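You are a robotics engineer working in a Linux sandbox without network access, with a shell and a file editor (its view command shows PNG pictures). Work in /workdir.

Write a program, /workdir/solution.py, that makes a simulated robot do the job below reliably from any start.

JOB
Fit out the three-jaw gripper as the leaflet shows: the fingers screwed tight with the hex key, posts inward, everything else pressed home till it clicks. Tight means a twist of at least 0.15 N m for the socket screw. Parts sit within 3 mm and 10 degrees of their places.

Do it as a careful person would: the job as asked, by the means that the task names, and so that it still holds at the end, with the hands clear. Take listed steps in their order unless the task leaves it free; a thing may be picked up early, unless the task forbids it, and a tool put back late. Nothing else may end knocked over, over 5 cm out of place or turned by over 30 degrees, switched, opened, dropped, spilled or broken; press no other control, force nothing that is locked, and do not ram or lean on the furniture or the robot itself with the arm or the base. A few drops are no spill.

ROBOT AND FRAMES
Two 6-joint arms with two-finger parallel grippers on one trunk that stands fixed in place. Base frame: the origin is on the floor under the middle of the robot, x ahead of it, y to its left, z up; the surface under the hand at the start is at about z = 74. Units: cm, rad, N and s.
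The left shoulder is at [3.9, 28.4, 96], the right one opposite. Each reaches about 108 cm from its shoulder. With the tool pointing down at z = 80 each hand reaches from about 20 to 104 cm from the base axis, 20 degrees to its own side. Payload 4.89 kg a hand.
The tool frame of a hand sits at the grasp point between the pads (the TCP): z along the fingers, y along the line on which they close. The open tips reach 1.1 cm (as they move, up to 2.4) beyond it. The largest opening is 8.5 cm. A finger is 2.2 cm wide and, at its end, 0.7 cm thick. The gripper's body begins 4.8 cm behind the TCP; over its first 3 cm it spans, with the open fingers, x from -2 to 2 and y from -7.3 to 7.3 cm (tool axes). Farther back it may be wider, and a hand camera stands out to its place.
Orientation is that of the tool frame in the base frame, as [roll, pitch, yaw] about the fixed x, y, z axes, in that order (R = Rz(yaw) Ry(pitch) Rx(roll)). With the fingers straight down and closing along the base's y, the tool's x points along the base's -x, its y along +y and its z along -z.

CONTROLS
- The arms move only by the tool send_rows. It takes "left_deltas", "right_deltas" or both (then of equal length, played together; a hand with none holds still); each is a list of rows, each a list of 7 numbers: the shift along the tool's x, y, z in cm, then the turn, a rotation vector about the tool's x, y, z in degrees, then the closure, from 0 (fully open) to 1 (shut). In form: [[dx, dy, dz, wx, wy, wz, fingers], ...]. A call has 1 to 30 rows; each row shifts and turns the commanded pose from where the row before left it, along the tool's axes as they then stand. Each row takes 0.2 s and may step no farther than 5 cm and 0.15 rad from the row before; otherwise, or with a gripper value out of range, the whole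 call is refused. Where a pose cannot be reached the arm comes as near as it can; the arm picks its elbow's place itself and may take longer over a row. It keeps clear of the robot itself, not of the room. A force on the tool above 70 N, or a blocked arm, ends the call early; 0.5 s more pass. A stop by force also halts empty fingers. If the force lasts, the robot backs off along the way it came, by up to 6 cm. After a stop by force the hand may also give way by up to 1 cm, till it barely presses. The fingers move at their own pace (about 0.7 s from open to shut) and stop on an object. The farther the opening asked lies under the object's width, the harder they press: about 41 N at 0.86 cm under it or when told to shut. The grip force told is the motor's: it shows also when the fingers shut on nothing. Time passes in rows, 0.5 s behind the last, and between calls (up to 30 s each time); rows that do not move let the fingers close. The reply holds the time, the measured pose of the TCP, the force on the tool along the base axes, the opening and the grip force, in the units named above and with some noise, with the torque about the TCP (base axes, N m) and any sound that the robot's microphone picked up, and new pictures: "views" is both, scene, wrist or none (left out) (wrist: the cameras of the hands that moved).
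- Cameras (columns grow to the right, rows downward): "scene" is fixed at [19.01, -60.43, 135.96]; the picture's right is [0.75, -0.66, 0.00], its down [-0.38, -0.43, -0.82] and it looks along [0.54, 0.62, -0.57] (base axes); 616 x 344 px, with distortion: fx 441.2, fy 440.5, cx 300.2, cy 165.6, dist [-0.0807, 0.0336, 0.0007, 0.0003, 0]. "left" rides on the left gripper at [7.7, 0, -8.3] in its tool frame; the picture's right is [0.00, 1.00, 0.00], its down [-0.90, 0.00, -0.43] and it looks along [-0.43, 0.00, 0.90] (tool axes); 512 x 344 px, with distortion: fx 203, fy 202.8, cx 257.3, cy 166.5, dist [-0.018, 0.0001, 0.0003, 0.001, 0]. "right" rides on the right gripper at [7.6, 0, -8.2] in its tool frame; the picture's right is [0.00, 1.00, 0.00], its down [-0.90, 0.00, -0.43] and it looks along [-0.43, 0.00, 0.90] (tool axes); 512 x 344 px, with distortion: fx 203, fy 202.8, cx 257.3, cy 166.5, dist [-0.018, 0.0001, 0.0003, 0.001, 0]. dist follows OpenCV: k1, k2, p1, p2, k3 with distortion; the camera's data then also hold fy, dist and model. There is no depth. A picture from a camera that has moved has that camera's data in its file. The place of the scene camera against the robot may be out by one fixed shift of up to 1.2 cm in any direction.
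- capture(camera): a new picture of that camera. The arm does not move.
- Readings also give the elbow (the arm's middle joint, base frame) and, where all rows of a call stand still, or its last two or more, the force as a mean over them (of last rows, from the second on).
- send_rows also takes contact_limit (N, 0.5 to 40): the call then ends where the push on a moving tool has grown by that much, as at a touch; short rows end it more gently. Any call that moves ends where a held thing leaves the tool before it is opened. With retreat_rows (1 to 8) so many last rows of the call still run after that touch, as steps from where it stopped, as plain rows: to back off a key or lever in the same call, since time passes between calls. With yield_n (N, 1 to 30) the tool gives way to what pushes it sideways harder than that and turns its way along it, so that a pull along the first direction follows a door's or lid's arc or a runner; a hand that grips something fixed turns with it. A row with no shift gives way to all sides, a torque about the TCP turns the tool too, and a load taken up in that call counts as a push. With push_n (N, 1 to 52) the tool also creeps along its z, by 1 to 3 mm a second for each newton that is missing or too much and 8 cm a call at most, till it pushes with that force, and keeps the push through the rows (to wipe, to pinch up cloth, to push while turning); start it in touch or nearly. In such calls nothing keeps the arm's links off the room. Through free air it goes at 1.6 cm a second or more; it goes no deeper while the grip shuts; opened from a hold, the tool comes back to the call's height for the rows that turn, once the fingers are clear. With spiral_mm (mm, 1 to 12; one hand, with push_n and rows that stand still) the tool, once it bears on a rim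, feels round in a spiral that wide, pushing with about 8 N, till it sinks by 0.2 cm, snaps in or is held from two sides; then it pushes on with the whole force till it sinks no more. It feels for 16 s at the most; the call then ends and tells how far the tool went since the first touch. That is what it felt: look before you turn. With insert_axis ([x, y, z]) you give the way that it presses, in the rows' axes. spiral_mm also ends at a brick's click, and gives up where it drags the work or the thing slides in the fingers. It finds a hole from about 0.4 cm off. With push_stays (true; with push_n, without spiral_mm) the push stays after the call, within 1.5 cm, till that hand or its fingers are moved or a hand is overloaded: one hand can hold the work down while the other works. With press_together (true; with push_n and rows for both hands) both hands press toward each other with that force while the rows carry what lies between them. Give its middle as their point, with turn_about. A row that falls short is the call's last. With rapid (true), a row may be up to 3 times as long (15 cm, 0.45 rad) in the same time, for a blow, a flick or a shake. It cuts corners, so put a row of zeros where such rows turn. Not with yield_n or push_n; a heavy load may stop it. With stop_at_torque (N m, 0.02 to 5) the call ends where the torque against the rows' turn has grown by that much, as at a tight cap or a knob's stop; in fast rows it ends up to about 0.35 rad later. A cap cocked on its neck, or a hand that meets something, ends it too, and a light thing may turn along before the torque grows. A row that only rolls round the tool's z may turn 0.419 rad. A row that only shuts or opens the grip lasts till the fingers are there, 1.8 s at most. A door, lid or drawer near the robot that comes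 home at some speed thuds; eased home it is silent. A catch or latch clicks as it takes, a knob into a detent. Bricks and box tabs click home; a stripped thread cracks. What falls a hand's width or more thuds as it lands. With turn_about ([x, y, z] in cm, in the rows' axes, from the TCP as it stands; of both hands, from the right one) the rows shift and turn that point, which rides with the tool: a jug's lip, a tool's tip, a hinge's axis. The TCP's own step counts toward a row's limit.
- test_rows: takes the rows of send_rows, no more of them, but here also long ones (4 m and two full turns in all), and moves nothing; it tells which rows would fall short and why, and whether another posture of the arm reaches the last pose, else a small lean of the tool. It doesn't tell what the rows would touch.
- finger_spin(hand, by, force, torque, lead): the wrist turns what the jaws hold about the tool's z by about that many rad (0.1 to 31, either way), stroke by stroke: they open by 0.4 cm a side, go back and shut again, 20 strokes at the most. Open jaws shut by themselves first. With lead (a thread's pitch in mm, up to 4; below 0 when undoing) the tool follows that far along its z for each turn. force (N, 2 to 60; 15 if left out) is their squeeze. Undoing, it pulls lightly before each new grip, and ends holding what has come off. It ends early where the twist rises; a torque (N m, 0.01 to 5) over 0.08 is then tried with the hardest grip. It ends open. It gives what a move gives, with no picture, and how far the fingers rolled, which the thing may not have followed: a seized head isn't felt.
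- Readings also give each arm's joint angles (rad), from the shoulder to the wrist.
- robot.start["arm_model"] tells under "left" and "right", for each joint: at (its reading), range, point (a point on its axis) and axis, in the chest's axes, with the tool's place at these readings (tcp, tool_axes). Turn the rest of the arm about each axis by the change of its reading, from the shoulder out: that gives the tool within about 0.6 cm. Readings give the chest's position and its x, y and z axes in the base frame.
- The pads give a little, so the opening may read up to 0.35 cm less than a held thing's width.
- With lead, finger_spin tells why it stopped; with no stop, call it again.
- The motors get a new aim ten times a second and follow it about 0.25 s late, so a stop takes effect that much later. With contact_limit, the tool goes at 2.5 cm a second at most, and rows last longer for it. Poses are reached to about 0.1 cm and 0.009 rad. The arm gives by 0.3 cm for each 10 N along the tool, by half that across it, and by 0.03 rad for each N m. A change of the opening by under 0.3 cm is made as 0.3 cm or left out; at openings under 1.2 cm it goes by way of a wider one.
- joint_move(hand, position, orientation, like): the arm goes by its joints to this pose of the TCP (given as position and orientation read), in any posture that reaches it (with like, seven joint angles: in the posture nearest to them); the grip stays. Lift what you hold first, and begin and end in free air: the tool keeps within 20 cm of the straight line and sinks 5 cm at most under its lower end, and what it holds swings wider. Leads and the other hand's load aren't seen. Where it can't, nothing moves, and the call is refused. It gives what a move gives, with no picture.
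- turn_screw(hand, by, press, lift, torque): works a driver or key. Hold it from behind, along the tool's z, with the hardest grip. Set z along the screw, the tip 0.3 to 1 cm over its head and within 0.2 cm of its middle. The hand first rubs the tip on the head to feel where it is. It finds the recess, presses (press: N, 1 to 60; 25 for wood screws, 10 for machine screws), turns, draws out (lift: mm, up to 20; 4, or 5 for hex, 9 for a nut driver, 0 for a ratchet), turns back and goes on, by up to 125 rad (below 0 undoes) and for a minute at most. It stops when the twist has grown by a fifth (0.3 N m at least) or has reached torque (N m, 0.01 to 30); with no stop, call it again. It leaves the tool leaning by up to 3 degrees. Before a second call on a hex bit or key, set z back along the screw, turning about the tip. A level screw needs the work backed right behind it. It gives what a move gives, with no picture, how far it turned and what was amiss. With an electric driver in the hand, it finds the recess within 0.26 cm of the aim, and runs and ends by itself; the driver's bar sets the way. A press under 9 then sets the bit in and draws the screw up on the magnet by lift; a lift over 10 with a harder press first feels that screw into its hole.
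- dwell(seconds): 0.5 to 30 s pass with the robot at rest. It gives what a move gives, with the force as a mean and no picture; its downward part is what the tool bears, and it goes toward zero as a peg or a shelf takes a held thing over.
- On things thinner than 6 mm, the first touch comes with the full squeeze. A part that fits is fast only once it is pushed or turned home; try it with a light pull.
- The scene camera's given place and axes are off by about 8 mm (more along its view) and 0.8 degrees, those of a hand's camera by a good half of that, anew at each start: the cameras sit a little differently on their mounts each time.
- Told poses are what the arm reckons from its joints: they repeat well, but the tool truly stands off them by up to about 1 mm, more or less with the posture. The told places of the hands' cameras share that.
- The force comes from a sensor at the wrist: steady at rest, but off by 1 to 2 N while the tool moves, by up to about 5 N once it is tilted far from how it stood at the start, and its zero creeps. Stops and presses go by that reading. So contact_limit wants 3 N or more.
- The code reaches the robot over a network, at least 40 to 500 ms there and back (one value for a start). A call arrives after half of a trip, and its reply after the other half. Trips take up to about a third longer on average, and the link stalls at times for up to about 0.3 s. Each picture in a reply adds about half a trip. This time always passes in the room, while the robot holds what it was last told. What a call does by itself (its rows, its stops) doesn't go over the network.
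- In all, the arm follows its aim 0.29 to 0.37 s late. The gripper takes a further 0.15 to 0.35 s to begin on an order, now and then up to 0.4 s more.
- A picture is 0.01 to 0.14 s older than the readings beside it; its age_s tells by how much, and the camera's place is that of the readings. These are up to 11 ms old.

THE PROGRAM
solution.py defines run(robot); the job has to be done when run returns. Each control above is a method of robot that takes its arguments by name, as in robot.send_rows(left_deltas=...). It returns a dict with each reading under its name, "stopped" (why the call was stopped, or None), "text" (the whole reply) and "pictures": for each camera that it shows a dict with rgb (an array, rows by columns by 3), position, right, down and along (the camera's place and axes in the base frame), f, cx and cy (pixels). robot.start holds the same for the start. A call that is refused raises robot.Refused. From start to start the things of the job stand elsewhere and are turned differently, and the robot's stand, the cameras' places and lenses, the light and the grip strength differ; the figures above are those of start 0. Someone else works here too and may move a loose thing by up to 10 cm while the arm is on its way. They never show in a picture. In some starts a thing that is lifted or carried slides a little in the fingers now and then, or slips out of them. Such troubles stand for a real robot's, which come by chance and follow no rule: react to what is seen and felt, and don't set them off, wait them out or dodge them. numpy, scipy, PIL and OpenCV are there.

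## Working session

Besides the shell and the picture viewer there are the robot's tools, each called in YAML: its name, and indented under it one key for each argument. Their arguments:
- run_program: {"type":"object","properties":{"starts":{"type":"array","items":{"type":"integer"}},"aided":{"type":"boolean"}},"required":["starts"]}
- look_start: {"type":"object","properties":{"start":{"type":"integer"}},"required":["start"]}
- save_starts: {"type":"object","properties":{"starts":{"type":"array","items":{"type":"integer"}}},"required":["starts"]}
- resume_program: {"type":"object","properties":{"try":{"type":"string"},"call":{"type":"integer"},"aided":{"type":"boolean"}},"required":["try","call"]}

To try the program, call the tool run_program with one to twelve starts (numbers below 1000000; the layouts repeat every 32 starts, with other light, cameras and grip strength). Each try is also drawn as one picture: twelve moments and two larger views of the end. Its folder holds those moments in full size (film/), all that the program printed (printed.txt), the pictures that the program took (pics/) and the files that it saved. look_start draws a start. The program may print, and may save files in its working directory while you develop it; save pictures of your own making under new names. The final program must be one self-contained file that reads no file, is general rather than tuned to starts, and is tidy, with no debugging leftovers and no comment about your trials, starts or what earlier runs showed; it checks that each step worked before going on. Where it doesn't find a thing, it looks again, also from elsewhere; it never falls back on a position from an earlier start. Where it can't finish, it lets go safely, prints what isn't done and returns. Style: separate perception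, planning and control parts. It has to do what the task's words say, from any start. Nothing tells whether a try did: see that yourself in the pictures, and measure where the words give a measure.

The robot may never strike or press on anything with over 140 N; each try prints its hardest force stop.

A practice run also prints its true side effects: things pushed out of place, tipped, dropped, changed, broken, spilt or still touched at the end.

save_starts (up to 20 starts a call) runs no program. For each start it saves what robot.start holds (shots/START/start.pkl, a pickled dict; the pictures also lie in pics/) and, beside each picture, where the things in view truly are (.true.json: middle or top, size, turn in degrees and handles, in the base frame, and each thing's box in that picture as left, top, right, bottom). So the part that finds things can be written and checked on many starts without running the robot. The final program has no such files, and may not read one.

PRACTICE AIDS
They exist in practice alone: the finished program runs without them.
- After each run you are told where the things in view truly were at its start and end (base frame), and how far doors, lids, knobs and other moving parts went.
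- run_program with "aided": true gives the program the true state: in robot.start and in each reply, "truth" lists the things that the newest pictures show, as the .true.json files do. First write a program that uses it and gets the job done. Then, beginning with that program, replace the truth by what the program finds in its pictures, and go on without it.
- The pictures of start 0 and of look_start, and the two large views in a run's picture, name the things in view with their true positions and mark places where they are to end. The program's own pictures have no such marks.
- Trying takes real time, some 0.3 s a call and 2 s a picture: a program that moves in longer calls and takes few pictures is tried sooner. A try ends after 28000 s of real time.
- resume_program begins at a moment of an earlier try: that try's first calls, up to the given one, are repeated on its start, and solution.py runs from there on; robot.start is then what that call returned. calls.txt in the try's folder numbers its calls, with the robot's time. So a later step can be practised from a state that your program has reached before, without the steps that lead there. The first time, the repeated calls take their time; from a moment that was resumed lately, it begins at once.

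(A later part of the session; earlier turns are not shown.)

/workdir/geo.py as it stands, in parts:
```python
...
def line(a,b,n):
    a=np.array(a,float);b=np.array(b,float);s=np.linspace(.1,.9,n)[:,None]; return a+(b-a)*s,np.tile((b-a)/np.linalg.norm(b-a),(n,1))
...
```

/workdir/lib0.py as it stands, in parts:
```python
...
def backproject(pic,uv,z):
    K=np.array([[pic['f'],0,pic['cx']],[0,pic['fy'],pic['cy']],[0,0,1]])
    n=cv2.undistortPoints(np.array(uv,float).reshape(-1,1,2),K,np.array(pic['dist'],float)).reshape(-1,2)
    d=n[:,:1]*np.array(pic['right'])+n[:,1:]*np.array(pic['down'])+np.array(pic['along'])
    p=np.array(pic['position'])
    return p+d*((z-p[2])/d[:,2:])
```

```bash
cd /workdir; R=$(ls -d runs/*/ | tail -1); cat $R/log.txt | grep -v -E ">>|^ r p" | cut -c1-300 | sed 's/gap.* t/t/; s/the force on the tool changed.*/touch/; s/None//'
```

```text
touch r p [49.57, -8.27, 93.96] e [-0.03, 0.0, 0.36] 0.27 F [0.5, 1.3, 0.5] t 150.2
fwd yaw -125.0 [49.51, -8.17, 93.86] F [-2.2, 0.1, 1.1] T [0.07, 0.26, 0.02] 2.0 154.2  
back yaw 175.0 [49.55, -8.26, 93.85] F [-0.1, -1.0, 2.0] T [0.12, 0.14, 0.02] 2.0 159.4 stopped in row 20 (right hand): touch
fwd yaw -125.2 [49.47, -8.16, 93.76] F [-1.4, 0.3, 4.3] T [0.01, 0.24, 0.02] 2.0 163.3  
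back yaw 175.0 [49.6, -8.26, 93.75] F [-0.2, 0.5, 0.7] T [-0.1, 0.16, 0.02] 2.0 168.5 stopped in row 20 (right hand): touch
fwd yaw -125.3 [49.56, -8.19, 93.65] F [-1.8, 0.0, 4.2] T [-0.14, 0.24, 0.02] 2.0 172.5  
back yaw 174.8 [49.56, -8.32, 93.64] F [-0.3, 0.2, 0.5] T [0.04, 0.03, 0.02] 2.0 177.6 stopped in row 20 (right hand): touch
fwd yaw -125.3 [49.51, -8.16, 93.55] F [-1.8, 0.5, 3.7] T [-0.06, 0.23, 0.02] 2.0 181.7  
back yaw -125.5 [49.55, -8.18, 93.56] F [0.2, -0.1, 0.0] T [-0.01, 0.04, 0.03] 2.0 183.1 stopped in row 2 (right hand): touch
fwd yaw -151.5 [49.58, -8.19, 93.55] F [0.5, 0.2, 3.4] T [-0.2, 0.0, 0.02] 2.0 184.5  
back yaw -151.4 [49.58, -8.21, 93.58] F [-0.3, 0.4, 0.8] T [-0.07, -0.09, 0.02] 2.0 185.8 stopped in row 2 (right hand): touch
fwd yaw -151.4 [49.59, -8.21, 93.58] F [0.0, 0.4, -0.1] T [-0.11, -0.08, 0.02] 2.0 186.9  
back yaw 148.6 [49.61, -8.31, 93.54] F [-0.3, 0.0, 0.9] T [-0.07, -0.09, 0.03] 2.0 192.3 stopped in row 20 (right hand): touch
fwd yaw -151.5 [49.58, -8.19, 93.42] F [0.1, -0.1, 2.3] T [-0.09, 0.06, 0.02] 2.0 196.3  
back yaw 148.5 [49.61, -8.31, 93.43] F [1.0, 0.2, 0.0] T [-0.05, 0.08, 0.02] 2.0 201.4 stopped in row 20 (right hand): touch
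fwd yaw -151.6 [49.62, -8.21, 93.32] F [0.1, -0.7, 3.3] T [-0.01, 0.04, 0.02] 2.0 205.5  
back yaw 148.3 [49.57, -8.32, 93.34] F [1.0, 0.2, 0.8] T [-0.03, -0.01, 0.02] 2.0 210.7 stopped in row 20 (right hand): touch
fwd yaw -151.6 [49.57, -8.19, 93.22] F [0.3, -0.1, 3.9] T [-0.07, -0.03, 0.02] 2.0 214.8  
back yaw -151.8 [49.54, -8.2, 93.22] F [0.9, 0.0, 0.2] T [0.01, 0.05, 0.02] 2.0 216.1 stopped in row 2 (right hand): touch
fwd yaw -151.8 [49.55, -8.2, 93.22] F [0.8, 0.0, 0.7] T [0.02, 0.08, 0.02] 2.0 217.3  
back yaw 147.9 [49.6, -8.31, 93.23] F [0.9, 0.3, 1.1] T [-0.08, 0.05, 0.02] 2.0 222.6 stopped in row 20 (right hand): touch
fwd yaw 107.1 [49.48, -8.35, 93.21] F [1.2, 0.1, 0.7] T [0.03, 0.04, -0.16] 2.0 224.2 stopped in row 4 (right hand): the torque grew by the amount asked; the commanded pose is now the measured one 
  truth socket screw [49.5, -8.3, 81.9] 129.0 0
slow yaw 103.5 [49.47, -8.35, 93.21] F [0.5, 0.1, -0.3] T [-0.04, 0.07, 0.02] 2.0 226.0  
slow yaw 99.6 [49.47, -8.35, 93.21] F [0.3, 0.0, 0.2] T [0.0, 0.05, 0.02] 2.0 227.3  
slow yaw 95.7 [49.46, -8.35, 93.21] F [0.2, 0.1, 0.4] T [-0.02, 0.05, 0.01] 2.0 228.6  
slow yaw 91.7 [49.46, -8.35, 93.21] F [0.3, 0.4, 0.1] T [-0.08, 0.06, 0.03] 2.0 230.0  
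slow yaw 87.9 [49.45, -8.36, 93.21] F [0.3, -0.2, -0.2] T [0.06, 0.03, 0.42] 2.0 231.5  
slow yaw 83.7 [49.44, -8.36, 93.21] F [-0.3, 0.1, 1.7] T [-0.2, -0.06, 0.48] 2.0 232.9  
slow yaw 79.7 [49.44, -8.36, 93.21] F [0.8, -0.3, 0.0] T [-0.2, 0.05, 0.51] 2.0 234.2  
  truth socket screw [49.5, -8.3, 81.9] 119.0 0
```

```bash
cd /workdir; python3 - <<'E'
from lib0 import *
import pickle
s=pickle.load(open('shots/0/start.pkl','rb'))
p=s['pictures']['scene']
print('floor/wall',backproject(p,np.array([[230,1025],[450,905],[655,785]])/3,0))
print('table',backproject(p,np.array([[327,400],[790,240],[930,1030]])/3,74))
A=pickle.load(open('allp.pkl','rb'))
v=sorted([(x[2],x[1],x[0],n) for n,vv in A.items() for x in vv]); print(v[-12:]); print(v[:6])
E
grep -B1 -A1 "forearm" runs/009_start27/log.txt | cut -c1-150 | head -5
python3 - <<'E'
import pickle,numpy as np,cv2
from scipy.spatial.transform import Rotation as Rot
D=pickle.load(open('/workdir/runs/005_start27/data.pkl','rb'))
r=D[15][1]; p=r['pictures']['right']
def pose(h): return np.array(r[h+'_position']),Rot.from_euler('xyz',r[h+'_orientation']).as_matrix()
C0=np.array([[0,-0.9028,-0.43],[1,0,0],[0,-0.43,0.9028]])
t,R=pose('right'); Rc=R@C0; tc=t+R@(np.array([7.7,0,-8.3])+[-0.57,0.66,0.26])
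tl,Rl=pose('left')
def proj(P):
    c=(P-tc)@Rc; x=c[...,0]/c[...,2];y=c[...,1]/c[...,2];r2=x*x+y*y;k=p['dist'];f=1+k[0]*r2+k[1]*r2*r2
    return np.stack([p['f']*(x*f+2*k[2]*x*y+k[3]*(r2+2*x*x))+p['cx'],p['fy']*(y*f+k[2]*(r2+2*y*y)+2*k[3]*x*y)+p['cy']],-1)
# rectify onto plane x=0 of left tool (y,z) and y=0 (x,z)
ys=np.arange(-9,9,.025); zs=np.arange(-16,4,.025)
ims=[]
for x0 in (0.6,):
    Z,Y=np.meshgrid(zs,ys); P=np.stack([np.full_like(Y,x0),Y,Z],-1)@Rl.T+tl
    uv=proj(P).astype('f4'); im=cv2.remap(p['rgb'][...,::-1].copy(),uv[...,0],uv[...,1],cv2.INTER_CUBIC)
    ims.append(im)
Z,X=np.meshgrid(zs,ys+4); P=np.stack([X,0*X,Z],-1)@Rl.T+tl
uv=proj(P).astype('f4'); ims.append(cv2.remap(p['rgb'][...,::-1].copy(),uv[...,0],uv[...,1],cv2.INTER_CUBIC))
for k,im in enumerate(ims):
    im[:]=cv2.convertScaleAbs(im,alpha=1.6)
    for z in range(-16,4,2): cv2.line(im,(int((z+16)*40),0),(int((z+16)*40),720),(0,160,0),1); cv2.putText(im,str(z),(int((z+16)*40)+2,12),0,.45,(0,0,255))
    for y in range(-8,9,2): cv2.line(im,(0,int((y+9)*40)),(800,int((y+9)*40)),(0,160,0),1); cv2.putText(im,str(y+4*k),(2,int((y+9)*40)-2),0,.45,(0,0,255))
cv2.imwrite('/workdir/v/a.png',np.hstack(ims)); print(r['left_finger_gap'],Rl.T@(tc-tl))
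E
```

```text
floor/wall [[17.71309199 56.4917763   0.        ]
 [45.29321499 55.68694362  0.        ]
 [76.04980497 56.02536584  0.        ]]
table [[ 47.5711879   53.10207227  74.        ]
 [101.39886834  52.90254061  74.        ]
 [ 46.45877439 -31.36477073  74.        ]]
[(37.1, 59.8, 16, 'socket screw'), (37.2, 63.0, 3, 'dowel pin'), (37.4, 42.4, 29, 'socket screw'), (37.5, 39.2, 13, 'blue air coupling'), (37.5, 49.3, 6, 'dowel pin'), (37.7, 80.2, 5, 'red air coupling'), (38.4, 58.6, 15, 'dowel pin'), (38.9, 90.6, 18, 'blue air coupling'), (39.3, 46.4, 10, 'red air coupling'), (39.7, 57.1, 2, 'dowel pin'), (40.8, 50.7, 21, 'socket screw'), (50.2, 68.4, 18, 'red air coupling')]
[(-41.9, 67.5, 26, 'tee-handle hex key'), (-41.5, 54.1, 25, 'orange finger pad'), (-40.5, 50.1, 13, 'orange finger pad'), (-40.1, 56.1, 31, 'gripper finger'), (-39.4, 73.0, 0, 'gripper finger'), (-38.9, 65.2, 12, 'tee-handle hex key')]
close l p [64.11, 30.58, 77.57] e [0.11, -0.37, 9.28] 9.32 F [-0.3, -0.4, -0.2] gap 8.53 0.2 t 229.2
    >> ['the left forearm leant on something, up to 47 N', 'stops so far: 1', 'stopped in row 18 (left hand): the arm was blocked (forearm on somethin
 l p [64.12, 30.56, 82.65] e [0.01, -0.02, -8.92] 0.32 F [-0.3, 0.3, 0.4] gap 8.53 0.1 t 230.8
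    >> ['the left forearm leant on something, up to 30 N', 'stops so far: 2', 'stopped in row 4 (left hand): the arm was blocked; the commanded pose i
 l p [44.95, 20.02, 98.04] e [-0.05, 0.02, 0.04] 0.34 F [0.1, -0.6, 0.0] gap 8.53 0.1 t 234.1
0.99 [17.17531075  7.05361157  1.17030928]
```

View /workdir/v/a.png

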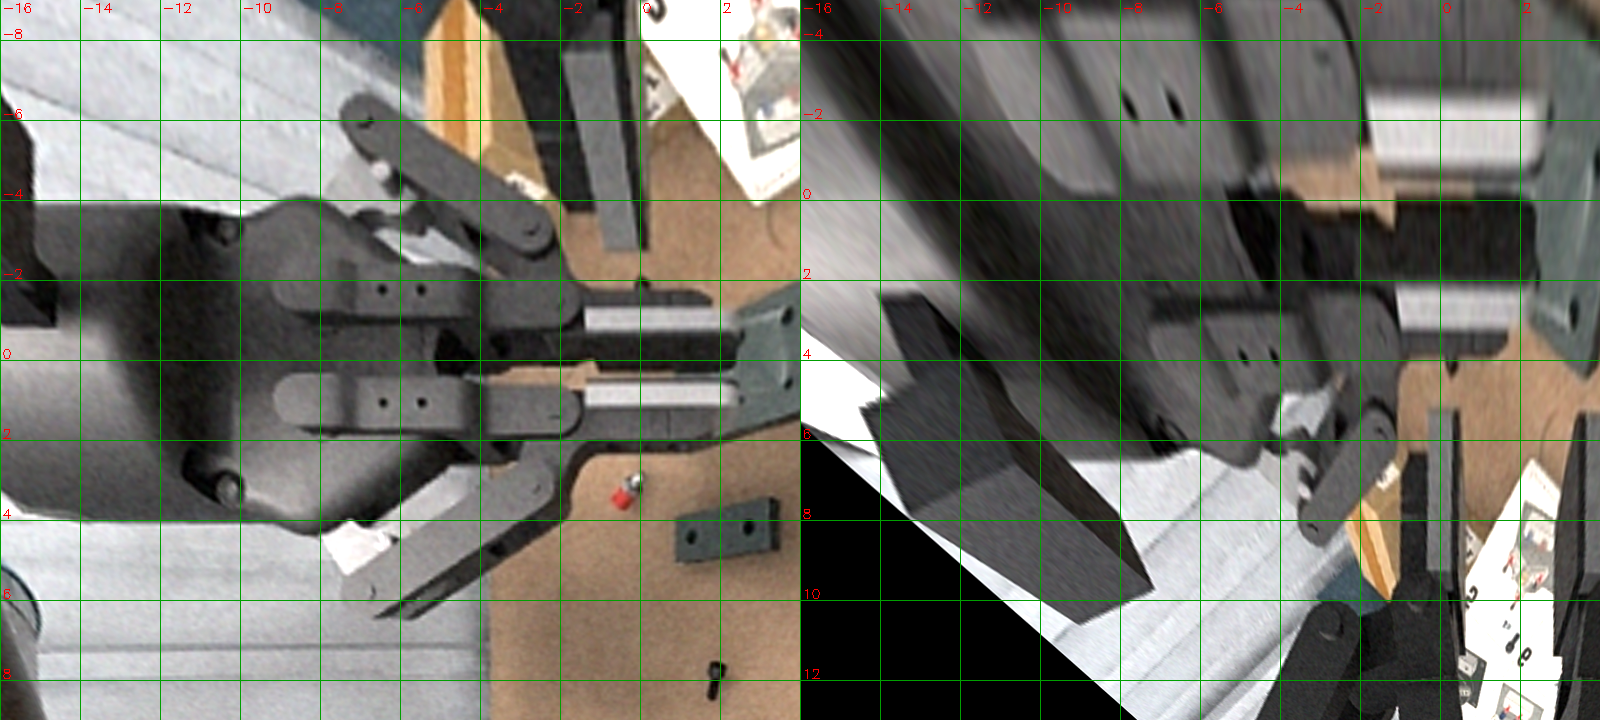

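```bash
cd /workdir && ls && cat lib1.py && cat geo.py
```

```text
allp.pkl
crop.py
dump.py
geo.py
lib0.py
lib1.py
mos.py
pics
runs
shots
solution.py
start0
stats.py
tri.py
up.py
v
import numpy as np, cv2, pickle
from scipy.spatial.transform import Rotation as Rot
DOWN=np.array([[-1.,0,0],[0,1,0],[0,0,-1]])
def Rz(a): return Rot.from_rotvec([0,0,np.radians(a)]).as_matrix()
def Ry(a): return Rot.from_rotvec([0,np.radians(a),0]).as_matrix()
def Rx(a): return Rot.from_rotvec([np.radians(a),0,0]).as_matrix()
def tool(yaw=0,pitch=0,roll=0): return Rz(yaw)@Ry(-pitch)@Rx(roll)@DOWN
def wrap(a): return (a+180)%360-180
CAMP=np.array([7.65,0,-8.25]); CAMA=np.array([-0.43,0,0.903]); UP=np.array([0,0,1.])
SIDE={'left':1,'right':-1}; OTHER={'left':'right','right':'left'}
LOG=open('log.txt','w')
def log(*a): print(*a,file=LOG,flush=True)
def clo(gap): return float(np.clip(1-gap/8.5,0,1))
class Ctl:
    def __init__(s,robot):
        s.r=robot; s.last=robot.start; s.grip={h:(1. if s.last[h+'_gripper_force']>10 else clo(s.last[h+'_finger_gap'])) for h in SIDE}; s.cmd={h:s.pose(h) for h in SIDE}; s.D=[]
    def pose(s,h):
        return np.array(s.last[h+'_position'],float),Rot.from_euler('xyz',s.last[h+'_orientation']).as_matrix()
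    def rows(s,h,way,step,ang):
        p,R=s.cmd[h]; rows=[]
        for (q,Q) in way:
            q=np.array(q,float)
            rv=Rot.from_matrix(R.T@Q).as_rotvec()
            n=max(1,int(np.ceil(max(np.linalg.norm(q-p)/step,np.linalg.norm(rv)/ang)-1e-6)))
            d=(q-p)/n
            for i in range(n):
                rows.append([float(x) for x in list(R.T@d)+list(np.degrees(rv/n))+[s.grip[h]]])
                R=R@Rot.from_rotvec(rv/n).as_matrix()
            p=q
        return rows
    def show(s,tag,hs):
        r=s.last
        for h in hs:
            p,R=s.pose(h);q,Q=s.cmd[h]
            log(tag,h[0],'p',np.round(p,2).tolist(),'e',np.round(p-q,2).tolist(),round(np.degrees(Rot.from_matrix(R.T@Q).magnitude()),2),'F',r[h+'_wrist_force'],'gap',r[h+'_finger_gap'],r[h+'_gripper_force'],'t',r['clock'])
        extra=[l for l in r['text'].split('\n') if not l.startswith(('stops so far','clock','left_','right_','chest','left joints','right joints'))]
        extra=[e.replace('the commanded pose now lies on the row\'s line, as far along as the tool got','').replace('the force on the tool changed by as much as was asked','touch') for e in extra]
        odd={k:v for k,v in r.items() if k not in ('text','pictures','truth','stopped','clock') and not k.startswith('chest') and not k.endswith(('position','orientation','wrist_force','torque','finger_gap','gripper_force','joint angles','elbow','mean force',"z of"))}
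        if extra: log('    >>',extra)
    def move(s,ways,step=4.5,ang=0.14,views='none',tag='',**kw):
        rows={h:s.rows(h,w,step,ang) for h,w in ways.items()}
        n=max(map(len,rows.values()))
        for h in rows: rows[h]+=[[0]*6+[s.grip[h]]]*(n-len(rows[h]))
        for i in range(0,n,30):
            s.last=s.r.send_rows(**{h+'_deltas':r[i:i+30] for h,r in rows.items()},views=views if i+30>=n else 'none',**kw)
            if s.last['stopped']: break
        for h,w in ways.items(): s.cmd[h]=(np.array(w[-1][0],float),w[-1][1])
        s.show(tag,ways)
        for h in ways:
            p=s.pose(h)[0]; q,Q=s.cmd[h]
            if s.last['stopped'] or 'push_n' in kw: s.cmd[h]=(np.r_[q[:2],p[2]],Q) if 'spiral_mm' not in kw else (p,Q)
            else: s.cmd[h]=(np.where(abs(p-q)>0.12,p,q+0.25*(p-q)),Q)
        if views!='none': s.D.append((tag,s.last))
        return s.last
    def go(s,h,q,Q=None,**kw): return s.move({h:[(q,s.cmd[h][1] if Q is None else Q)]},**kw)
    def rel(s,h,d,**kw): return s.go(h,s.cmd[h][0]+np.array(d),**kw)
    def jaw(s,h,gap,**kw):
        s.grip[h]=clo(gap); return s.move({h:[s.cmd[h]]},tag='jaw',**kw)
    def snap(s,h,tag=''):
        r=s.r.capture(camera=h); d=dict(s.last); d['pictures']=r['pictures']; d['truth']=r.get('truth'); s.D.append((tag,d)); return r
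    def save(s): pickle.dump(s.D,open('data.pkl','wb'))
    def truth(s,name,near):
        c=[t for t in s.D[-1][1]['truth'] if name in t['name']]
        t=min(c,key=lambda t:np.linalg.norm(np.array(t['centre'][:2])-near[:2])) if c else None
        if t: log('  truth',t['name'],t['centre'],t['yaw'],t['tilt'])
        return t
def yaws(a,b):
    n=max(1,int(np.ceil(abs(b-a)/90))); return [a+(b-a)*(i+1)/n for i in range(n)]
M=np.array([40,0,97.])
def vpose(h,yaw): return Rx(-45*SIDE[h])@tool(yaw)
def pick_hand(c,A,centre,yaw,L,hold_from,deep,zaxis,dia,inspect=False):
    """A takes the part from hold_from cm (from head) on; B then takes deep cm of the head"""
    B=OTHER[A]; a=Rz(yaw)@[1,0,0]; head=np.array([centre[0],centre[1],74+zaxis])-a*L/2
    ty=wrap(yaw) if abs(wrap(yaw))<=90 else wrap(yaw+180); Q=tool(ty)
    p=head+a*(hold_from+1.1); p[2]=76.5
    c.grip[A]=clo(dia+1.4)
    c.move({A:[(np.r_[c.cmd[A][0][:2],95],tool()),(p+UP*15,Q),(p+UP*4,Q)],B:[([40,35*SIDE[B],100],tool())]},views='wrist',tag='above')
    c.go(A,p,step=1,tag='down'); c.jaw(A,0,views='wrist')
    hA=Q.T@(head-p); aA=Q.T@a
    zB=vpose(B,0)[:,2]
    QA=[vpose(A,y) for y in (90,-90)]; QA=max(QA,key=lambda q:(q@aA)@zB); QB=vpose(B,0)
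    pA=M-QA@hA; pB=M+zB*(deep-2.4)
    c.grip[B]=clo(dia+1.6)
    c.move({A:[(p+UP*3,Q),(p+UP*16,Q),(pA-QA[:,2]*3,QA),(pA,QA)]},views='wrist',tag='present')
    c.move({B:[(pB-zB*10,QB),(pB-zB*3.5,QB)]},views='wrist',tag='near')
    c.go(B,pB,step=1,tag='reach'); c.jaw(B,0,views='wrist'); c.jaw(A,dia+1.5)
    c.go(A,pA-QA[:,2]*3-zB*-1,views='wrist',tag='left it'); c.snap(B,'inB')
    if inspect:
        T=M+zB*1.8; cam=T-QA[:,2]*14
        Qi=QA
        sx=1 if QA[:,0]@zB>0 else -1
        c.move({A:[(pA-QA[:,2]*7,QA)]}); c.jaw(A,8.5)
        c.move({A:[(T-QA@(CAMP+CAMA*13),QA)]},views='wrist',tag='inspect')
    c.move({A:[(pA-QA[:,2]*10,QA),([40,35*SIDE[A],100],tool())]},tag='park')
    return B
FX=np.array([52.5,-3.0,0])

def sync(c,h): c.cmd[h]=(c.pose(h)[0],c.cmd[h][1])
def top_press(c,h,top,Q,forces=(10,20,35)):
    c.go(h,top+UP*(2.4+0.6),Q,tag='over top'); c.jaw(h,0)
    c.rel(h,[0,0,-1.5],step=0.15,contact_limit=3,tag='touch top')
    for f in forces: c.move({h:[c.cmd[h]]*4},push_n=f,tag=f'top{f}')
    c.rel(h,[0,0,4],Q=Q,views='wrist',tag='off'); sync(c,h)
def insert(c,B,hole,tip,name,yaw=0,forces=(8,15,25,35),gap=3):
    Q=tool(yaw)
    c.move({B:[(hole+UP*(tip+6),Q),(hole+UP*(tip+0.5),Q)]},views='wrist',tag='over'); c.truth(name,hole)
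    c.rel(B,[0,0,-3.0],step=0.15,contact_limit=4,tag='probe')
    log('depth',hole[2]+tip-c.pose(B)[0][2])
    for f in forces:
        c.move({B:[c.cmd[B]]*4},push_n=f,tag=f'push{f}'); log('depth',round(hole[2]+tip-c.pose(B)[0][2],2))
    c.jaw(B,gap); c.rel(B,[0,0,4],Q=Q,views='wrist');c.truth(name,hole); sync(c,B)
import pickle,numpy as np,cv2,sys
from scipy.spatial.transform import Rotation as Rot
from scipy.optimize import least_squares
from scipy.ndimage import map_coordinates, gaussian_filter
D=pickle.load(open('runs/005_start27/data.pkl','rb'))
mode=sys.argv[1]
C0=np.array([[0,-0.9028,-0.43],[1,0,0],[0,-0.43,0.9028]]); C0/=np.linalg.norm(C0,axis=0)
views=[]
for i in range(15):
    r=D[i][1]; h=list(r['pictures'])[0]; p=r['pictures'][h]
    Rc=np.c_[p['right'],p['down'],p['along']]; u,_,v=np.linalg.svd(Rc); Rc=u@v
    if mode=='cam': R=Rc@C0.T; t=p['position']-R@[7.7,0,-8.3]
    else: R=Rot.from_euler('xyz',r[h+'_orientation']).as_matrix(); t=np.array(r[h+'_position'])
    g=p['rgb'].astype('f4'); g=gaussian_filter(g,(0.5,0.5,0))
    views.append(dict(h=h,R=R,t=t,p=p,g=g))
def proj(v,X,P,dv):
    R=v['R']@Rot.from_rotvec(X[3:]*0.1).as_matrix()@C0; t=v['t']+v['R']@(np.array([7.7,0,-8.3])+X[:3])+dv
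    c=(P-t)@R; x=c[:,0]/c[:,2];y=c[:,1]/c[:,2];r2=x*x+y*y;p=v['p'];k=p['dist'];f=1+k[0]*r2+k[1]*r2*r2
    return np.c_[p['f']*(x*f+2*k[2]*x*y+k[3]*(r2+2*x*x))+p['cx'],p['fy']*(y*f+k[2]*(r2+2*y*y)+2*k[3]*x*y)+p['cy']]
G=dict(fx=52.6,fy=-3.5,yaw=0,zj=81.0,ri=1.9,ro=7.5,hw=1.05,rp=4.65,ap=.5,rs=6.3,as_=.4,zh=81.0,ho=1.3,hi=.8,zb=77.6,b0=-10.7,b1=-6.5,bw=5,px=-8.3,py=2.5,pa=.45,zp=74.8,p0=-10.7,p1=7.4,pw=8,zs=75.6,sx=1.4,sy=22,sdx=2.1,sdy=4.2,sa=.5,sb=.4,sw=6.4,sl=4.2,zc=75.3,cx=-9.6,cy=24.3,cd=2.8,ca=.45,cw=4.6,cl=1.8)
keys=list(G)
def circle(c,r,n):
    a=np.arange(n)*2*np.pi/n; return np.c_[c[0]+r*np.cos(a),c[1]+r*np.sin(a),np.full(n,c[2])],np.c_[-np.sin(a),np.cos(a),0*a]
def line(a,b,n):
    a=np.array(a,float);b=np.array(b,float);s=np.linspace(.1,.9,n)[:,None]; return a+(b-a)*s,np.tile((b-a)/np.linalg.norm(b-a),(n,1))
def rect(x0,x1,y0,y1,z,n):
    return [line([x0,y0,z],[x1,y0,z],n),line([x0,y1,z],[x1,y1,z],n),line([x0,y0,z],[x0,y1,z],n),line([x1,y0,z],[x1,y1,z],n)]
def model(g):
    E=[]
    for k in range(3):
        R=Rot.from_rotvec([0,0,k*2*np.pi/3]).as_matrix()
        for P,T in rect(g['ri'],g['ro'],-g['hw'],g['hw'],g['zj'],8)+[circle([g['rp'],0,g['zj']],g['ap'],12),circle([g['rs'],0,g['zj']],g['as_'],12)]: E.append((P@R.T,T@R.T))
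    E+=[circle([0,0,g['zh']],g['ho'],20),circle([0,0,g['zh']],g['hi'],16)]
    E+=rect(g['b0'],g['b1'],-g['bw'],g['bw'],g['zb'],12)
    E+=[circle([g['px'],s*g['py'],g['zb']],g['pa'],12) for s in (1,-1)]
    E+=rect(g['p0'],g['p1'],-g['pw'],g['pw'],g['zp'],12)
    for j in (-1,0,1):
        E+=[circle([g['sx']+g['sdx'],g['sy']+j*g['sdy'],g['zs']],g['sa'],10),circle([g['sx']-g['sdx'],g['sy']+j*g['sdy'],g['zs']],g['sb'],10)]
    E+=rect(g['sx']-g['sl'],g['sx']+g['sl'],g['sy']-g['sw'],g['sy']+g['sw'],g['zs'],10)
    E+=rect(g['cx']-g['cl'],g['cx']+g['cl'],g['cy']-g['cw'],g['cy']+g['cw'],g['zc'],10)
    E+=[circle([g['cx'],g['cy']+s*g['cd'],g['zc']],g['ca'],10) for s in (1,-1)]
    R=Rot.from_rotvec([0,0,g['yaw']*0.1]).as_matrix()
    return np.vstack([e[0] for e in E])@R.T+[g['fx'],g['fy'],0],np.vstack([e[1] for e in E])@R.T
def unpack(x):
    n=len(keys); return dict(zip(keys,x[:n])),{'left':x[n:n+6],'right':x[n+6:n+12]},x[n+12:].reshape(-1,3)
x=np.r_[[G[k] for k in keys],np.zeros(12+3*len(views))]
def free(uv):
    u,v=uv.T
    return (u>5)&(u<506)&(v>5)&(v<338)&((v<190)|((abs(u-256)<60)&(v<290)))
for it,w in enumerate([7,6,5,4,3,2.5,2,2,2]):
    g,X,dv=unpack(x);P,T=model(g);obs=[]
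    for j,v in enumerate(views):
        uv=proj(v,X[v['h']],P,dv[j]);t=proj(v,X[v['h']],P+.01*T,dv[j])-uv;t/=np.linalg.norm(t,axis=1)[:,None];n=np.c_[-t[:,1],t[:,0]]
        s=np.arange(-w-.5,w+.51,.25)
        Q=uv[:,None]+s[None,:,None]*n[:,None]
        prof=np.stack([map_coordinates(v['g'][...,c],[Q[...,1],Q[...,0]],order=3,mode='nearest') for c in range(3)],-1)
        gr=np.linalg.norm(prof[:,4:]-prof[:,:-4],axis=-1); s=s[2:-2]
        k=gr.argmax(1); ok=free(uv)&(k>0)&(k<len(s)-1)&(gr.max(1)>10); k=np.clip(k,1,len(s)-2); i=np.arange(len(k))
        d=s[k]+.25*.5*(gr[i,k-1]-gr[i,k+1])/(gr[i,k-1]-2*gr[i,k]+gr[i,k+1]-1e-9)
        obs.append((ok,(uv+d[:,None]*n)[ok],n[ok]))
    def res(x):
        g,X,dv=unpack(x);P,T=model(g)
        return np.concatenate([((proj(v,X[v['h']],P[o[0]],dv[j])-o[1])*o[2]).sum(1) for j,(v,o) in enumerate(zip(views,obs))]+[dv.ravel()*(60 if it<5 else 10)])
    x=least_squares(res,x,loss='cauchy',f_scale=max(.3,w/6),max_nfev=8).x
    print(w,np.median(abs(res(x))))
g,X,dv=unpack(x)
print({k:round(float(v),3) for k,v in g.items()});print({k:np.round(v,3) for k,v in X.items()});print(np.round(dv,3).tolist())
for j in (1,8):
    v=views[j];im=cv2.resize(v['p']['rgb'][...,::-1].copy(),None,fx=3,fy=3,interpolation=cv2.INTER_CUBIC)
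    for u in proj(v,X[v['h']],model(g)[0],dv[j]): cv2.circle(im,(int(u[0]*3+1.5),int(u[1]*3+1.5)),1,(0,255,0),-1)
    cv2.imwrite(f'v/fit{j}.png',im[::-1,::-1])
```

```bash
cd /workdir && cat solution.py | tail -n 90; cat dump.py mos.py crop.py; ls runs; cat shots/0/pics/*right*.true.json | head -c 5000
```

```text
        for i in range(0,n,30):
            s.last=s.r.send_rows(**{h+'_deltas':r[i:i+30] for h,r in rows.items()},views=views if i+30>=n else 'none',**kw)
            if s.last['stopped']: break
        for h,w in ways.items(): s.cmd[h]=(np.array(w[-1][0],float),w[-1][1])
        s.show(tag,ways)
        for h in ways:
            p=s.pose(h)[0]; q,Q=s.cmd[h]
            if s.last['stopped'] or 'push_n' in kw: s.cmd[h]=(np.r_[q[:2],p[2]],Q) if 'spiral_mm' not in kw else (p,Q)
            else: s.cmd[h]=(np.where(abs(p-q)>0.12,p,q+0.25*(p-q)),Q)
        if views!='none': s.D.append((tag,s.last))
        return s.last
    def go(s,h,q,Q=None,**kw): return s.move({h:[(q,s.cmd[h][1] if Q is None else Q)]},**kw)
    def rel(s,h,d,**kw): return s.go(h,s.cmd[h][0]+np.array(d),**kw)
    def jaw(s,h,gap,**kw):
        s.grip[h]=clo(gap); return s.move({h:[s.cmd[h]]},tag='jaw',**kw)
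    def snap(s,h,tag=''):
        r=s.r.capture(camera=h); d=dict(s.last); d['pictures']=r['pictures']; d['truth']=r.get('truth'); s.D.append((tag,d)); return r
    def save(s): pickle.dump(s.D,open('data.pkl','wb'))
    def truth(s,name,near):
        c=[t for t in s.D[-1][1]['truth'] if name in t['name']]
        t=min(c,key=lambda t:np.linalg.norm(np.array(t['centre'][:2])-near[:2])) if c else None
        if t: log('  truth',t['name'],t['centre'],t['yaw'],t['tilt'])
        return t
def yaws(a,b):
    n=max(1,int(np.ceil(abs(b-a)/90))); return [a+(b-a)*(i+1)/n for i in range(n)]
M=np.array([40,0,97.])
def vpose(h,yaw): return Rx(-45*SIDE[h])@tool(yaw)
def pick_hand(c,A,centre,yaw,L,hold_from,deep,zaxis,dia,inspect=False):
    """A takes the part from hold_from cm (from head) on; B then takes deep cm of the head"""
    B=OTHER[A]; a=Rz(yaw)@[1,0,0]; head=np.array([centre[0],centre[1],74+zaxis])-a*L/2
    ty=wrap(yaw) if abs(wrap(yaw))<=90 else wrap(yaw+180); Q=tool(ty)
    p=head+a*(hold_from+1.1); p[2]=76.5
    c.grip[A]=clo(dia+1.4)
    c.move({A:[(np.r_[c.cmd[A][0][:2],95],tool()),(p+UP*15,Q),(p+UP*4,Q)],B:[([40,35*SIDE[B],100],tool())]},views='wrist',tag='above')
    c.go(A,p,step=1,tag='down'); c.jaw(A,0,views='wrist')
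    hA=Q.T@(head-p); aA=Q.T@a
    zB=vpose(B,0)[:,2]
    QA=[vpose(A,y) for y in (90,-90)]; QA=max(QA,key=lambda q:(q@aA)@zB); QB=vpose(B,0)
    pA=M-QA@hA; pB=M+zB*(deep-2.4)
    c.grip[B]=clo(dia+1.6)
    c.move({A:[(p+UP*3,Q),(p+UP*16,Q),(pA-QA[:,2]*3,QA),(pA,QA)]},views='wrist',tag='present')
    c.move({B:[(pB-zB*10,QB),(pB-zB*3.5,QB)]},views='wrist',tag='near')
    c.go(B,pB,step=1,tag='reach'); c.jaw(B,0,views='wrist'); c.jaw(A,dia+1.5)
    c.go(A,pA-QA[:,2]*3-zB*-1,views='wrist',tag='left it'); c.snap(B,'inB')
    if inspect:
        T=M+zB*1.8; cam=T-QA[:,2]*14
        Qi=QA
        sx=1 if QA[:,0]@zB>0 else -1
        c.move({A:[(pA-QA[:,2]*7,QA)]}); c.jaw(A,8.5)
        c.move({A:[(T-QA@(CAMP+CAMA*13),QA)]},views='wrist',tag='inspect')
    c.move({A:[(pA-QA[:,2]*10,QA),([40,35*SIDE[A],100],tool())]},tag='park')
    return B
FX=np.array([52.5,-3.0,0])

def sync(c,h): c.cmd[h]=(c.pose(h)[0],c.cmd[h][1])
def top_press(c,h,top,Q,forces=(10,20,35)):
    c.go(h,top+UP*(2.4+0.6),Q,tag='over top'); c.jaw(h,0)
    c.rel(h,[0,0,-1.5],step=0.15,contact_limit=3,tag='touch top')
    for f in forces: c.move({h:[c.cmd[h]]*4},push_n=f,tag=f'top{f}')
    c.rel(h,[0,0,4],Q=Q,views='wrist',tag='off'); sync(c,h)
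def insert(c,B,hole,tip,name,yaw=0,forces=(8,15,25,35),gap=3):
    Q=tool(yaw)
    c.move({B:[(hole+UP*(tip+6),Q),(hole+UP*(tip+0.5),Q)]},views='wrist',tag='over'); c.truth(name,hole)
    c.rel(B,[0,0,-3.0],step=0.15,contact_limit=4,tag='probe')
    log('depth',hole[2]+tip-c.pose(B)[0][2])
    for f in forces:
        c.move({B:[c.cmd[B]]*4},push_n=f,tag=f'push{f}'); log('depth',round(hole[2]+tip-c.pose(B)[0][2],2))
    c.jaw(B,gap); c.rel(B,[0,0,4],Q=Q,views='wrist');c.truth(name,hole); sync(c,B)
def run(robot):
    c=Ctl(robot); h='right'; sh=np.array([49.48,-8.26,0]); off=np.array([-0.12,0,0])
    try:
        def at(yaw,z): return (sh+UP*z-tool(yaw)@off,tool(yaw))
        def rows(rr,tag,**kw):
            c.last=robot.send_rows(right_deltas=[r+[1] for r in rr],turn_about=off.tolist()[:2]+[10.3],**kw); c.cmd[h]=c.pose(h)
            R=c.pose(h)[1]; y=np.degrees(np.arctan2(-R[1,0],-R[0,0]))
            log(tag,'yaw',round(y,1),c.last['right_position'],'F',c.last['right_wrist_force'],'T',c.last['right_torque'],c.last['right_finger_gap'],c.last['clock'],(c.last['stopped'] or '')[:200],c.last.get('heard')); return y
        def state():
            c.snap(h); c.truth('screw',sh)
        c.move({h:[at(80,95.2),at(175,95.2)]})
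        c.go(h,*at(175,93.6),step=0.2,contact_limit=5,tag='touch')
        for i in range(12):
            y=rows([[0,0,0,0,0,300/13]]*13,'fwd',stop_at_torque=0.08,push_n=4)
            if c.last['stopped']: break
            rows([[0,0,-0.9,0,0,0],[0]*6]+[[0,0,0,0,0,-300/13]]*13+[[0]*6]+[[0,0,0.3,0,0,0]]*4,'back',contact_limit=4)
        state()
        for i in range(14):
            rows([[0,0,0,0,0,2]]*2,'slow')
            if abs(c.last['right_torque'][2])>0.5: break
        state()
    finally: c.save()
import pickle,sys,cv2,os,glob
for f in glob.glob('v/d*.png'): os.remove(f)
D=pickle.load(open(sys.argv[1]+'/data.pkl','rb'))
o=[]
for i,(t,r) in enumerate(D):
    for h,p in r.get('pictures',{}).items():
        cv2.imwrite(f'v/d{i:02d}_{h}.png',p['rgb'][...,::-1]); o.append(f'{i}{h[0]}:{t}')
print(' '.join(o))
import sys,cv2,numpy as np
# usage: mos.py out scale cols files...
out,s,cols=sys.argv[1],float(sys.argv[2]),int(sys.argv[3])
ims=[]
for f in sys.argv[4:]:
    im=cv2.imread(f)
    if 'scene' not in f and 'film' not in f and im.shape[:2]==(344,512): im=im[::-1,::-1].copy()
    im=cv2.resize(im,None,fx=s,fy=s,interpolation=cv2.INTER_CUBIC)
    cv2.putText(im,f.split('/')[-1],(3,14),0,0.5,(0,255,255),1); ims.append(im)
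H=max(i.shape[0] for i in ims);W=max(i.shape[1] for i in ims)
ims=[cv2.copyMakeBorder(i,0,H-i.shape[0],0,W-i.shape[1],0) for i in ims]
while len(ims)%cols: ims.append(np.zeros_like(ims[0]))
cv2.imwrite(out,np.vstack([np.hstack(ims[i:i+cols]) for i in range(0,len(ims),cols)]))
import sys,cv2,numpy as np
# crop.py out scale cols x0 y0 x1 y1 files...  (coords in the turned picture)
out,s,cols=sys.argv[1],float(sys.argv[2]),int(sys.argv[3]); x0,y0,x1,y1=map(int,sys.argv[4:8])
ims=[]
for f in sys.argv[8:]:
    im=cv2.imread(f)[::-1,::-1][y0:y1,x0:x1].copy()
    im=cv2.resize(im,None,fx=s,fy=s,interpolation=cv2.INTER_CUBIC)
    cv2.putText(im,f.split('/')[-1],(3,14),0,0.5,(0,255,255),1); ims.append(im)
while len(ims)%cols: ims.append(np.zeros_like(ims[0]))
cv2.imwrite(out,np.vstack([np.hstack(ims[i:i+cols]) for i in range(0,len(ims),cols)]))
002_start1
004_start0
005_start27
006_start27
007_start27
008_start27
009_start27
010_start27
011_start27
012_start27
013_start27
014_start27
{"time_s": 0.0, "things": [{"name": "gripper finger", "centre": [73.0, -39.4, 76.3], "size": [5.2, 2.0, 4.6], "yaw": 14.0, "tilt": 0, "foot_top_z": [74.0, 78.6], "box": [245, 139, 260, 164]}, {"name": "gripper finger", "centre": [73.0, -16.1, 76.3], "size": [5.2, 2.0, 4.6], "yaw": -17.0, "tilt": 0, "foot_top_z": [74.0, 78.6], "box": [350, 138, 376, 164]}, {"name": "gripper finger", "centre": [58.5, -26.1, 76.3], "size": [5.2, 2.0, 4.6], "yaw": 130.0, "tilt": 0, "foot_top_z": [74.0, 78.6], "box": [308, 65, 339, 93]}, {"name": "brass pusher", "centre": [66.4, -23.1, 75.2], "size": [2.4, 2.4, 3.4], "yaw": -150.0, "tilt": 90, "foot_top_z": [74.0, 76.4], "box": [327, 112, 343, 132]}, {"name": "blue air coupling", "centre": [84.1, 9.4, 74.8], "size": [1.6, 1.8, 3.6], "yaw": -94.0, "tilt": 90, "foot_top_z":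 [74.0, 75.6], "box": [446, 191, 465, 198]}, {"name": "red air coupling", "centre": [57.0, 10.0, 74.8], "size": [1.6, 1.8, 3.6], "yaw": 86.0, "tilt": 90, "foot_top_z": [74.0, 75.6], "box": [503, 67, 526, 78]}, {"name": "dowel pin", "centre": [64.7, 4.4, 75.3], "size": [1.0, 1.0, 2.7], "yaw": -147.0, "tilt": 90, "foot_top_z": [74.8, 75.8], "box": [471, 111, 478, 121]}, {"name": "dowel pin", "centre": [58.1, -2.7, 74.5], "size": [1.0, 1.0, 2.7], "yaw": -54.0, "tilt": 90, "foot_top_z": [74.0, 75.0], "box": [438, 71, 457, 84]}, {"name": "dowel pin", "centre": [83.5, 28.6, 74.5], "size": [1.0, 1.0, 2.7], "yaw": -64.0, "tilt": 90, "foot_top_z": [74.0, 75.0]}, {"name": "socket screw", "centre": [78.3, 29.7, 74.5], "size": [1.3, 1.3, 2.9], "yaw": 176.0, "tilt": 81, "foot_top_z": [73.5, 75.5]}, {"name": "socket screw", "centre": [82.6, 19.6, 74.5], "size": [1.3, 1.3, 2.9], "yaw": 158.0, "tilt": 81, "foot_top_z": [73.7, 75.4], "box": [490, 183, 503, 195]}, {"name": "socket screw", "centre": [56.8, -11.7, 74.5], "size": [1.3, 1.3, 2.9], "yaw": -162.0, "tilt": 81, "foot_top_z": [73.7, 75.4], "box": [399, 60, 408, 78]}, {"name": "orange finger pad", "centre": [69.7, 7.3, 74.9], "size": [1.8, 1.8, 1.9], "yaw": 59.0, "tilt": 0, "foot_top_z": [74.0, 75.9], "box": [468, 133, 482, 140]}, {"name": "orange finger pad", "centre": [68.6, -34.6, 74.9], "size": [1.8, 1.8, 1.9], "yaw": 163.0, "tilt": 0, "foot_top_z": [74.0, 75.9], "box": [271, 127, 281, 137]}, {"name": "orange finger pad", "centre": [81.2, -14.3, 74.9], "size": [1.8, 1.8, 1.9], "yaw": -61.0, "tilt": 0, "foot_top_z": [74.0, 75.9], "box": [356, 179, 367, 190]}, {"name": "tee-handle hex key", "centre": [75.4, -26.2, 79.5], "size": [6.4, 2.0, 10.0], "yaw": -25.0, "tilt": 0, "foot_top_z": [74.5, 84.5], "box": [310, 164, 339, 198]}]}
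```

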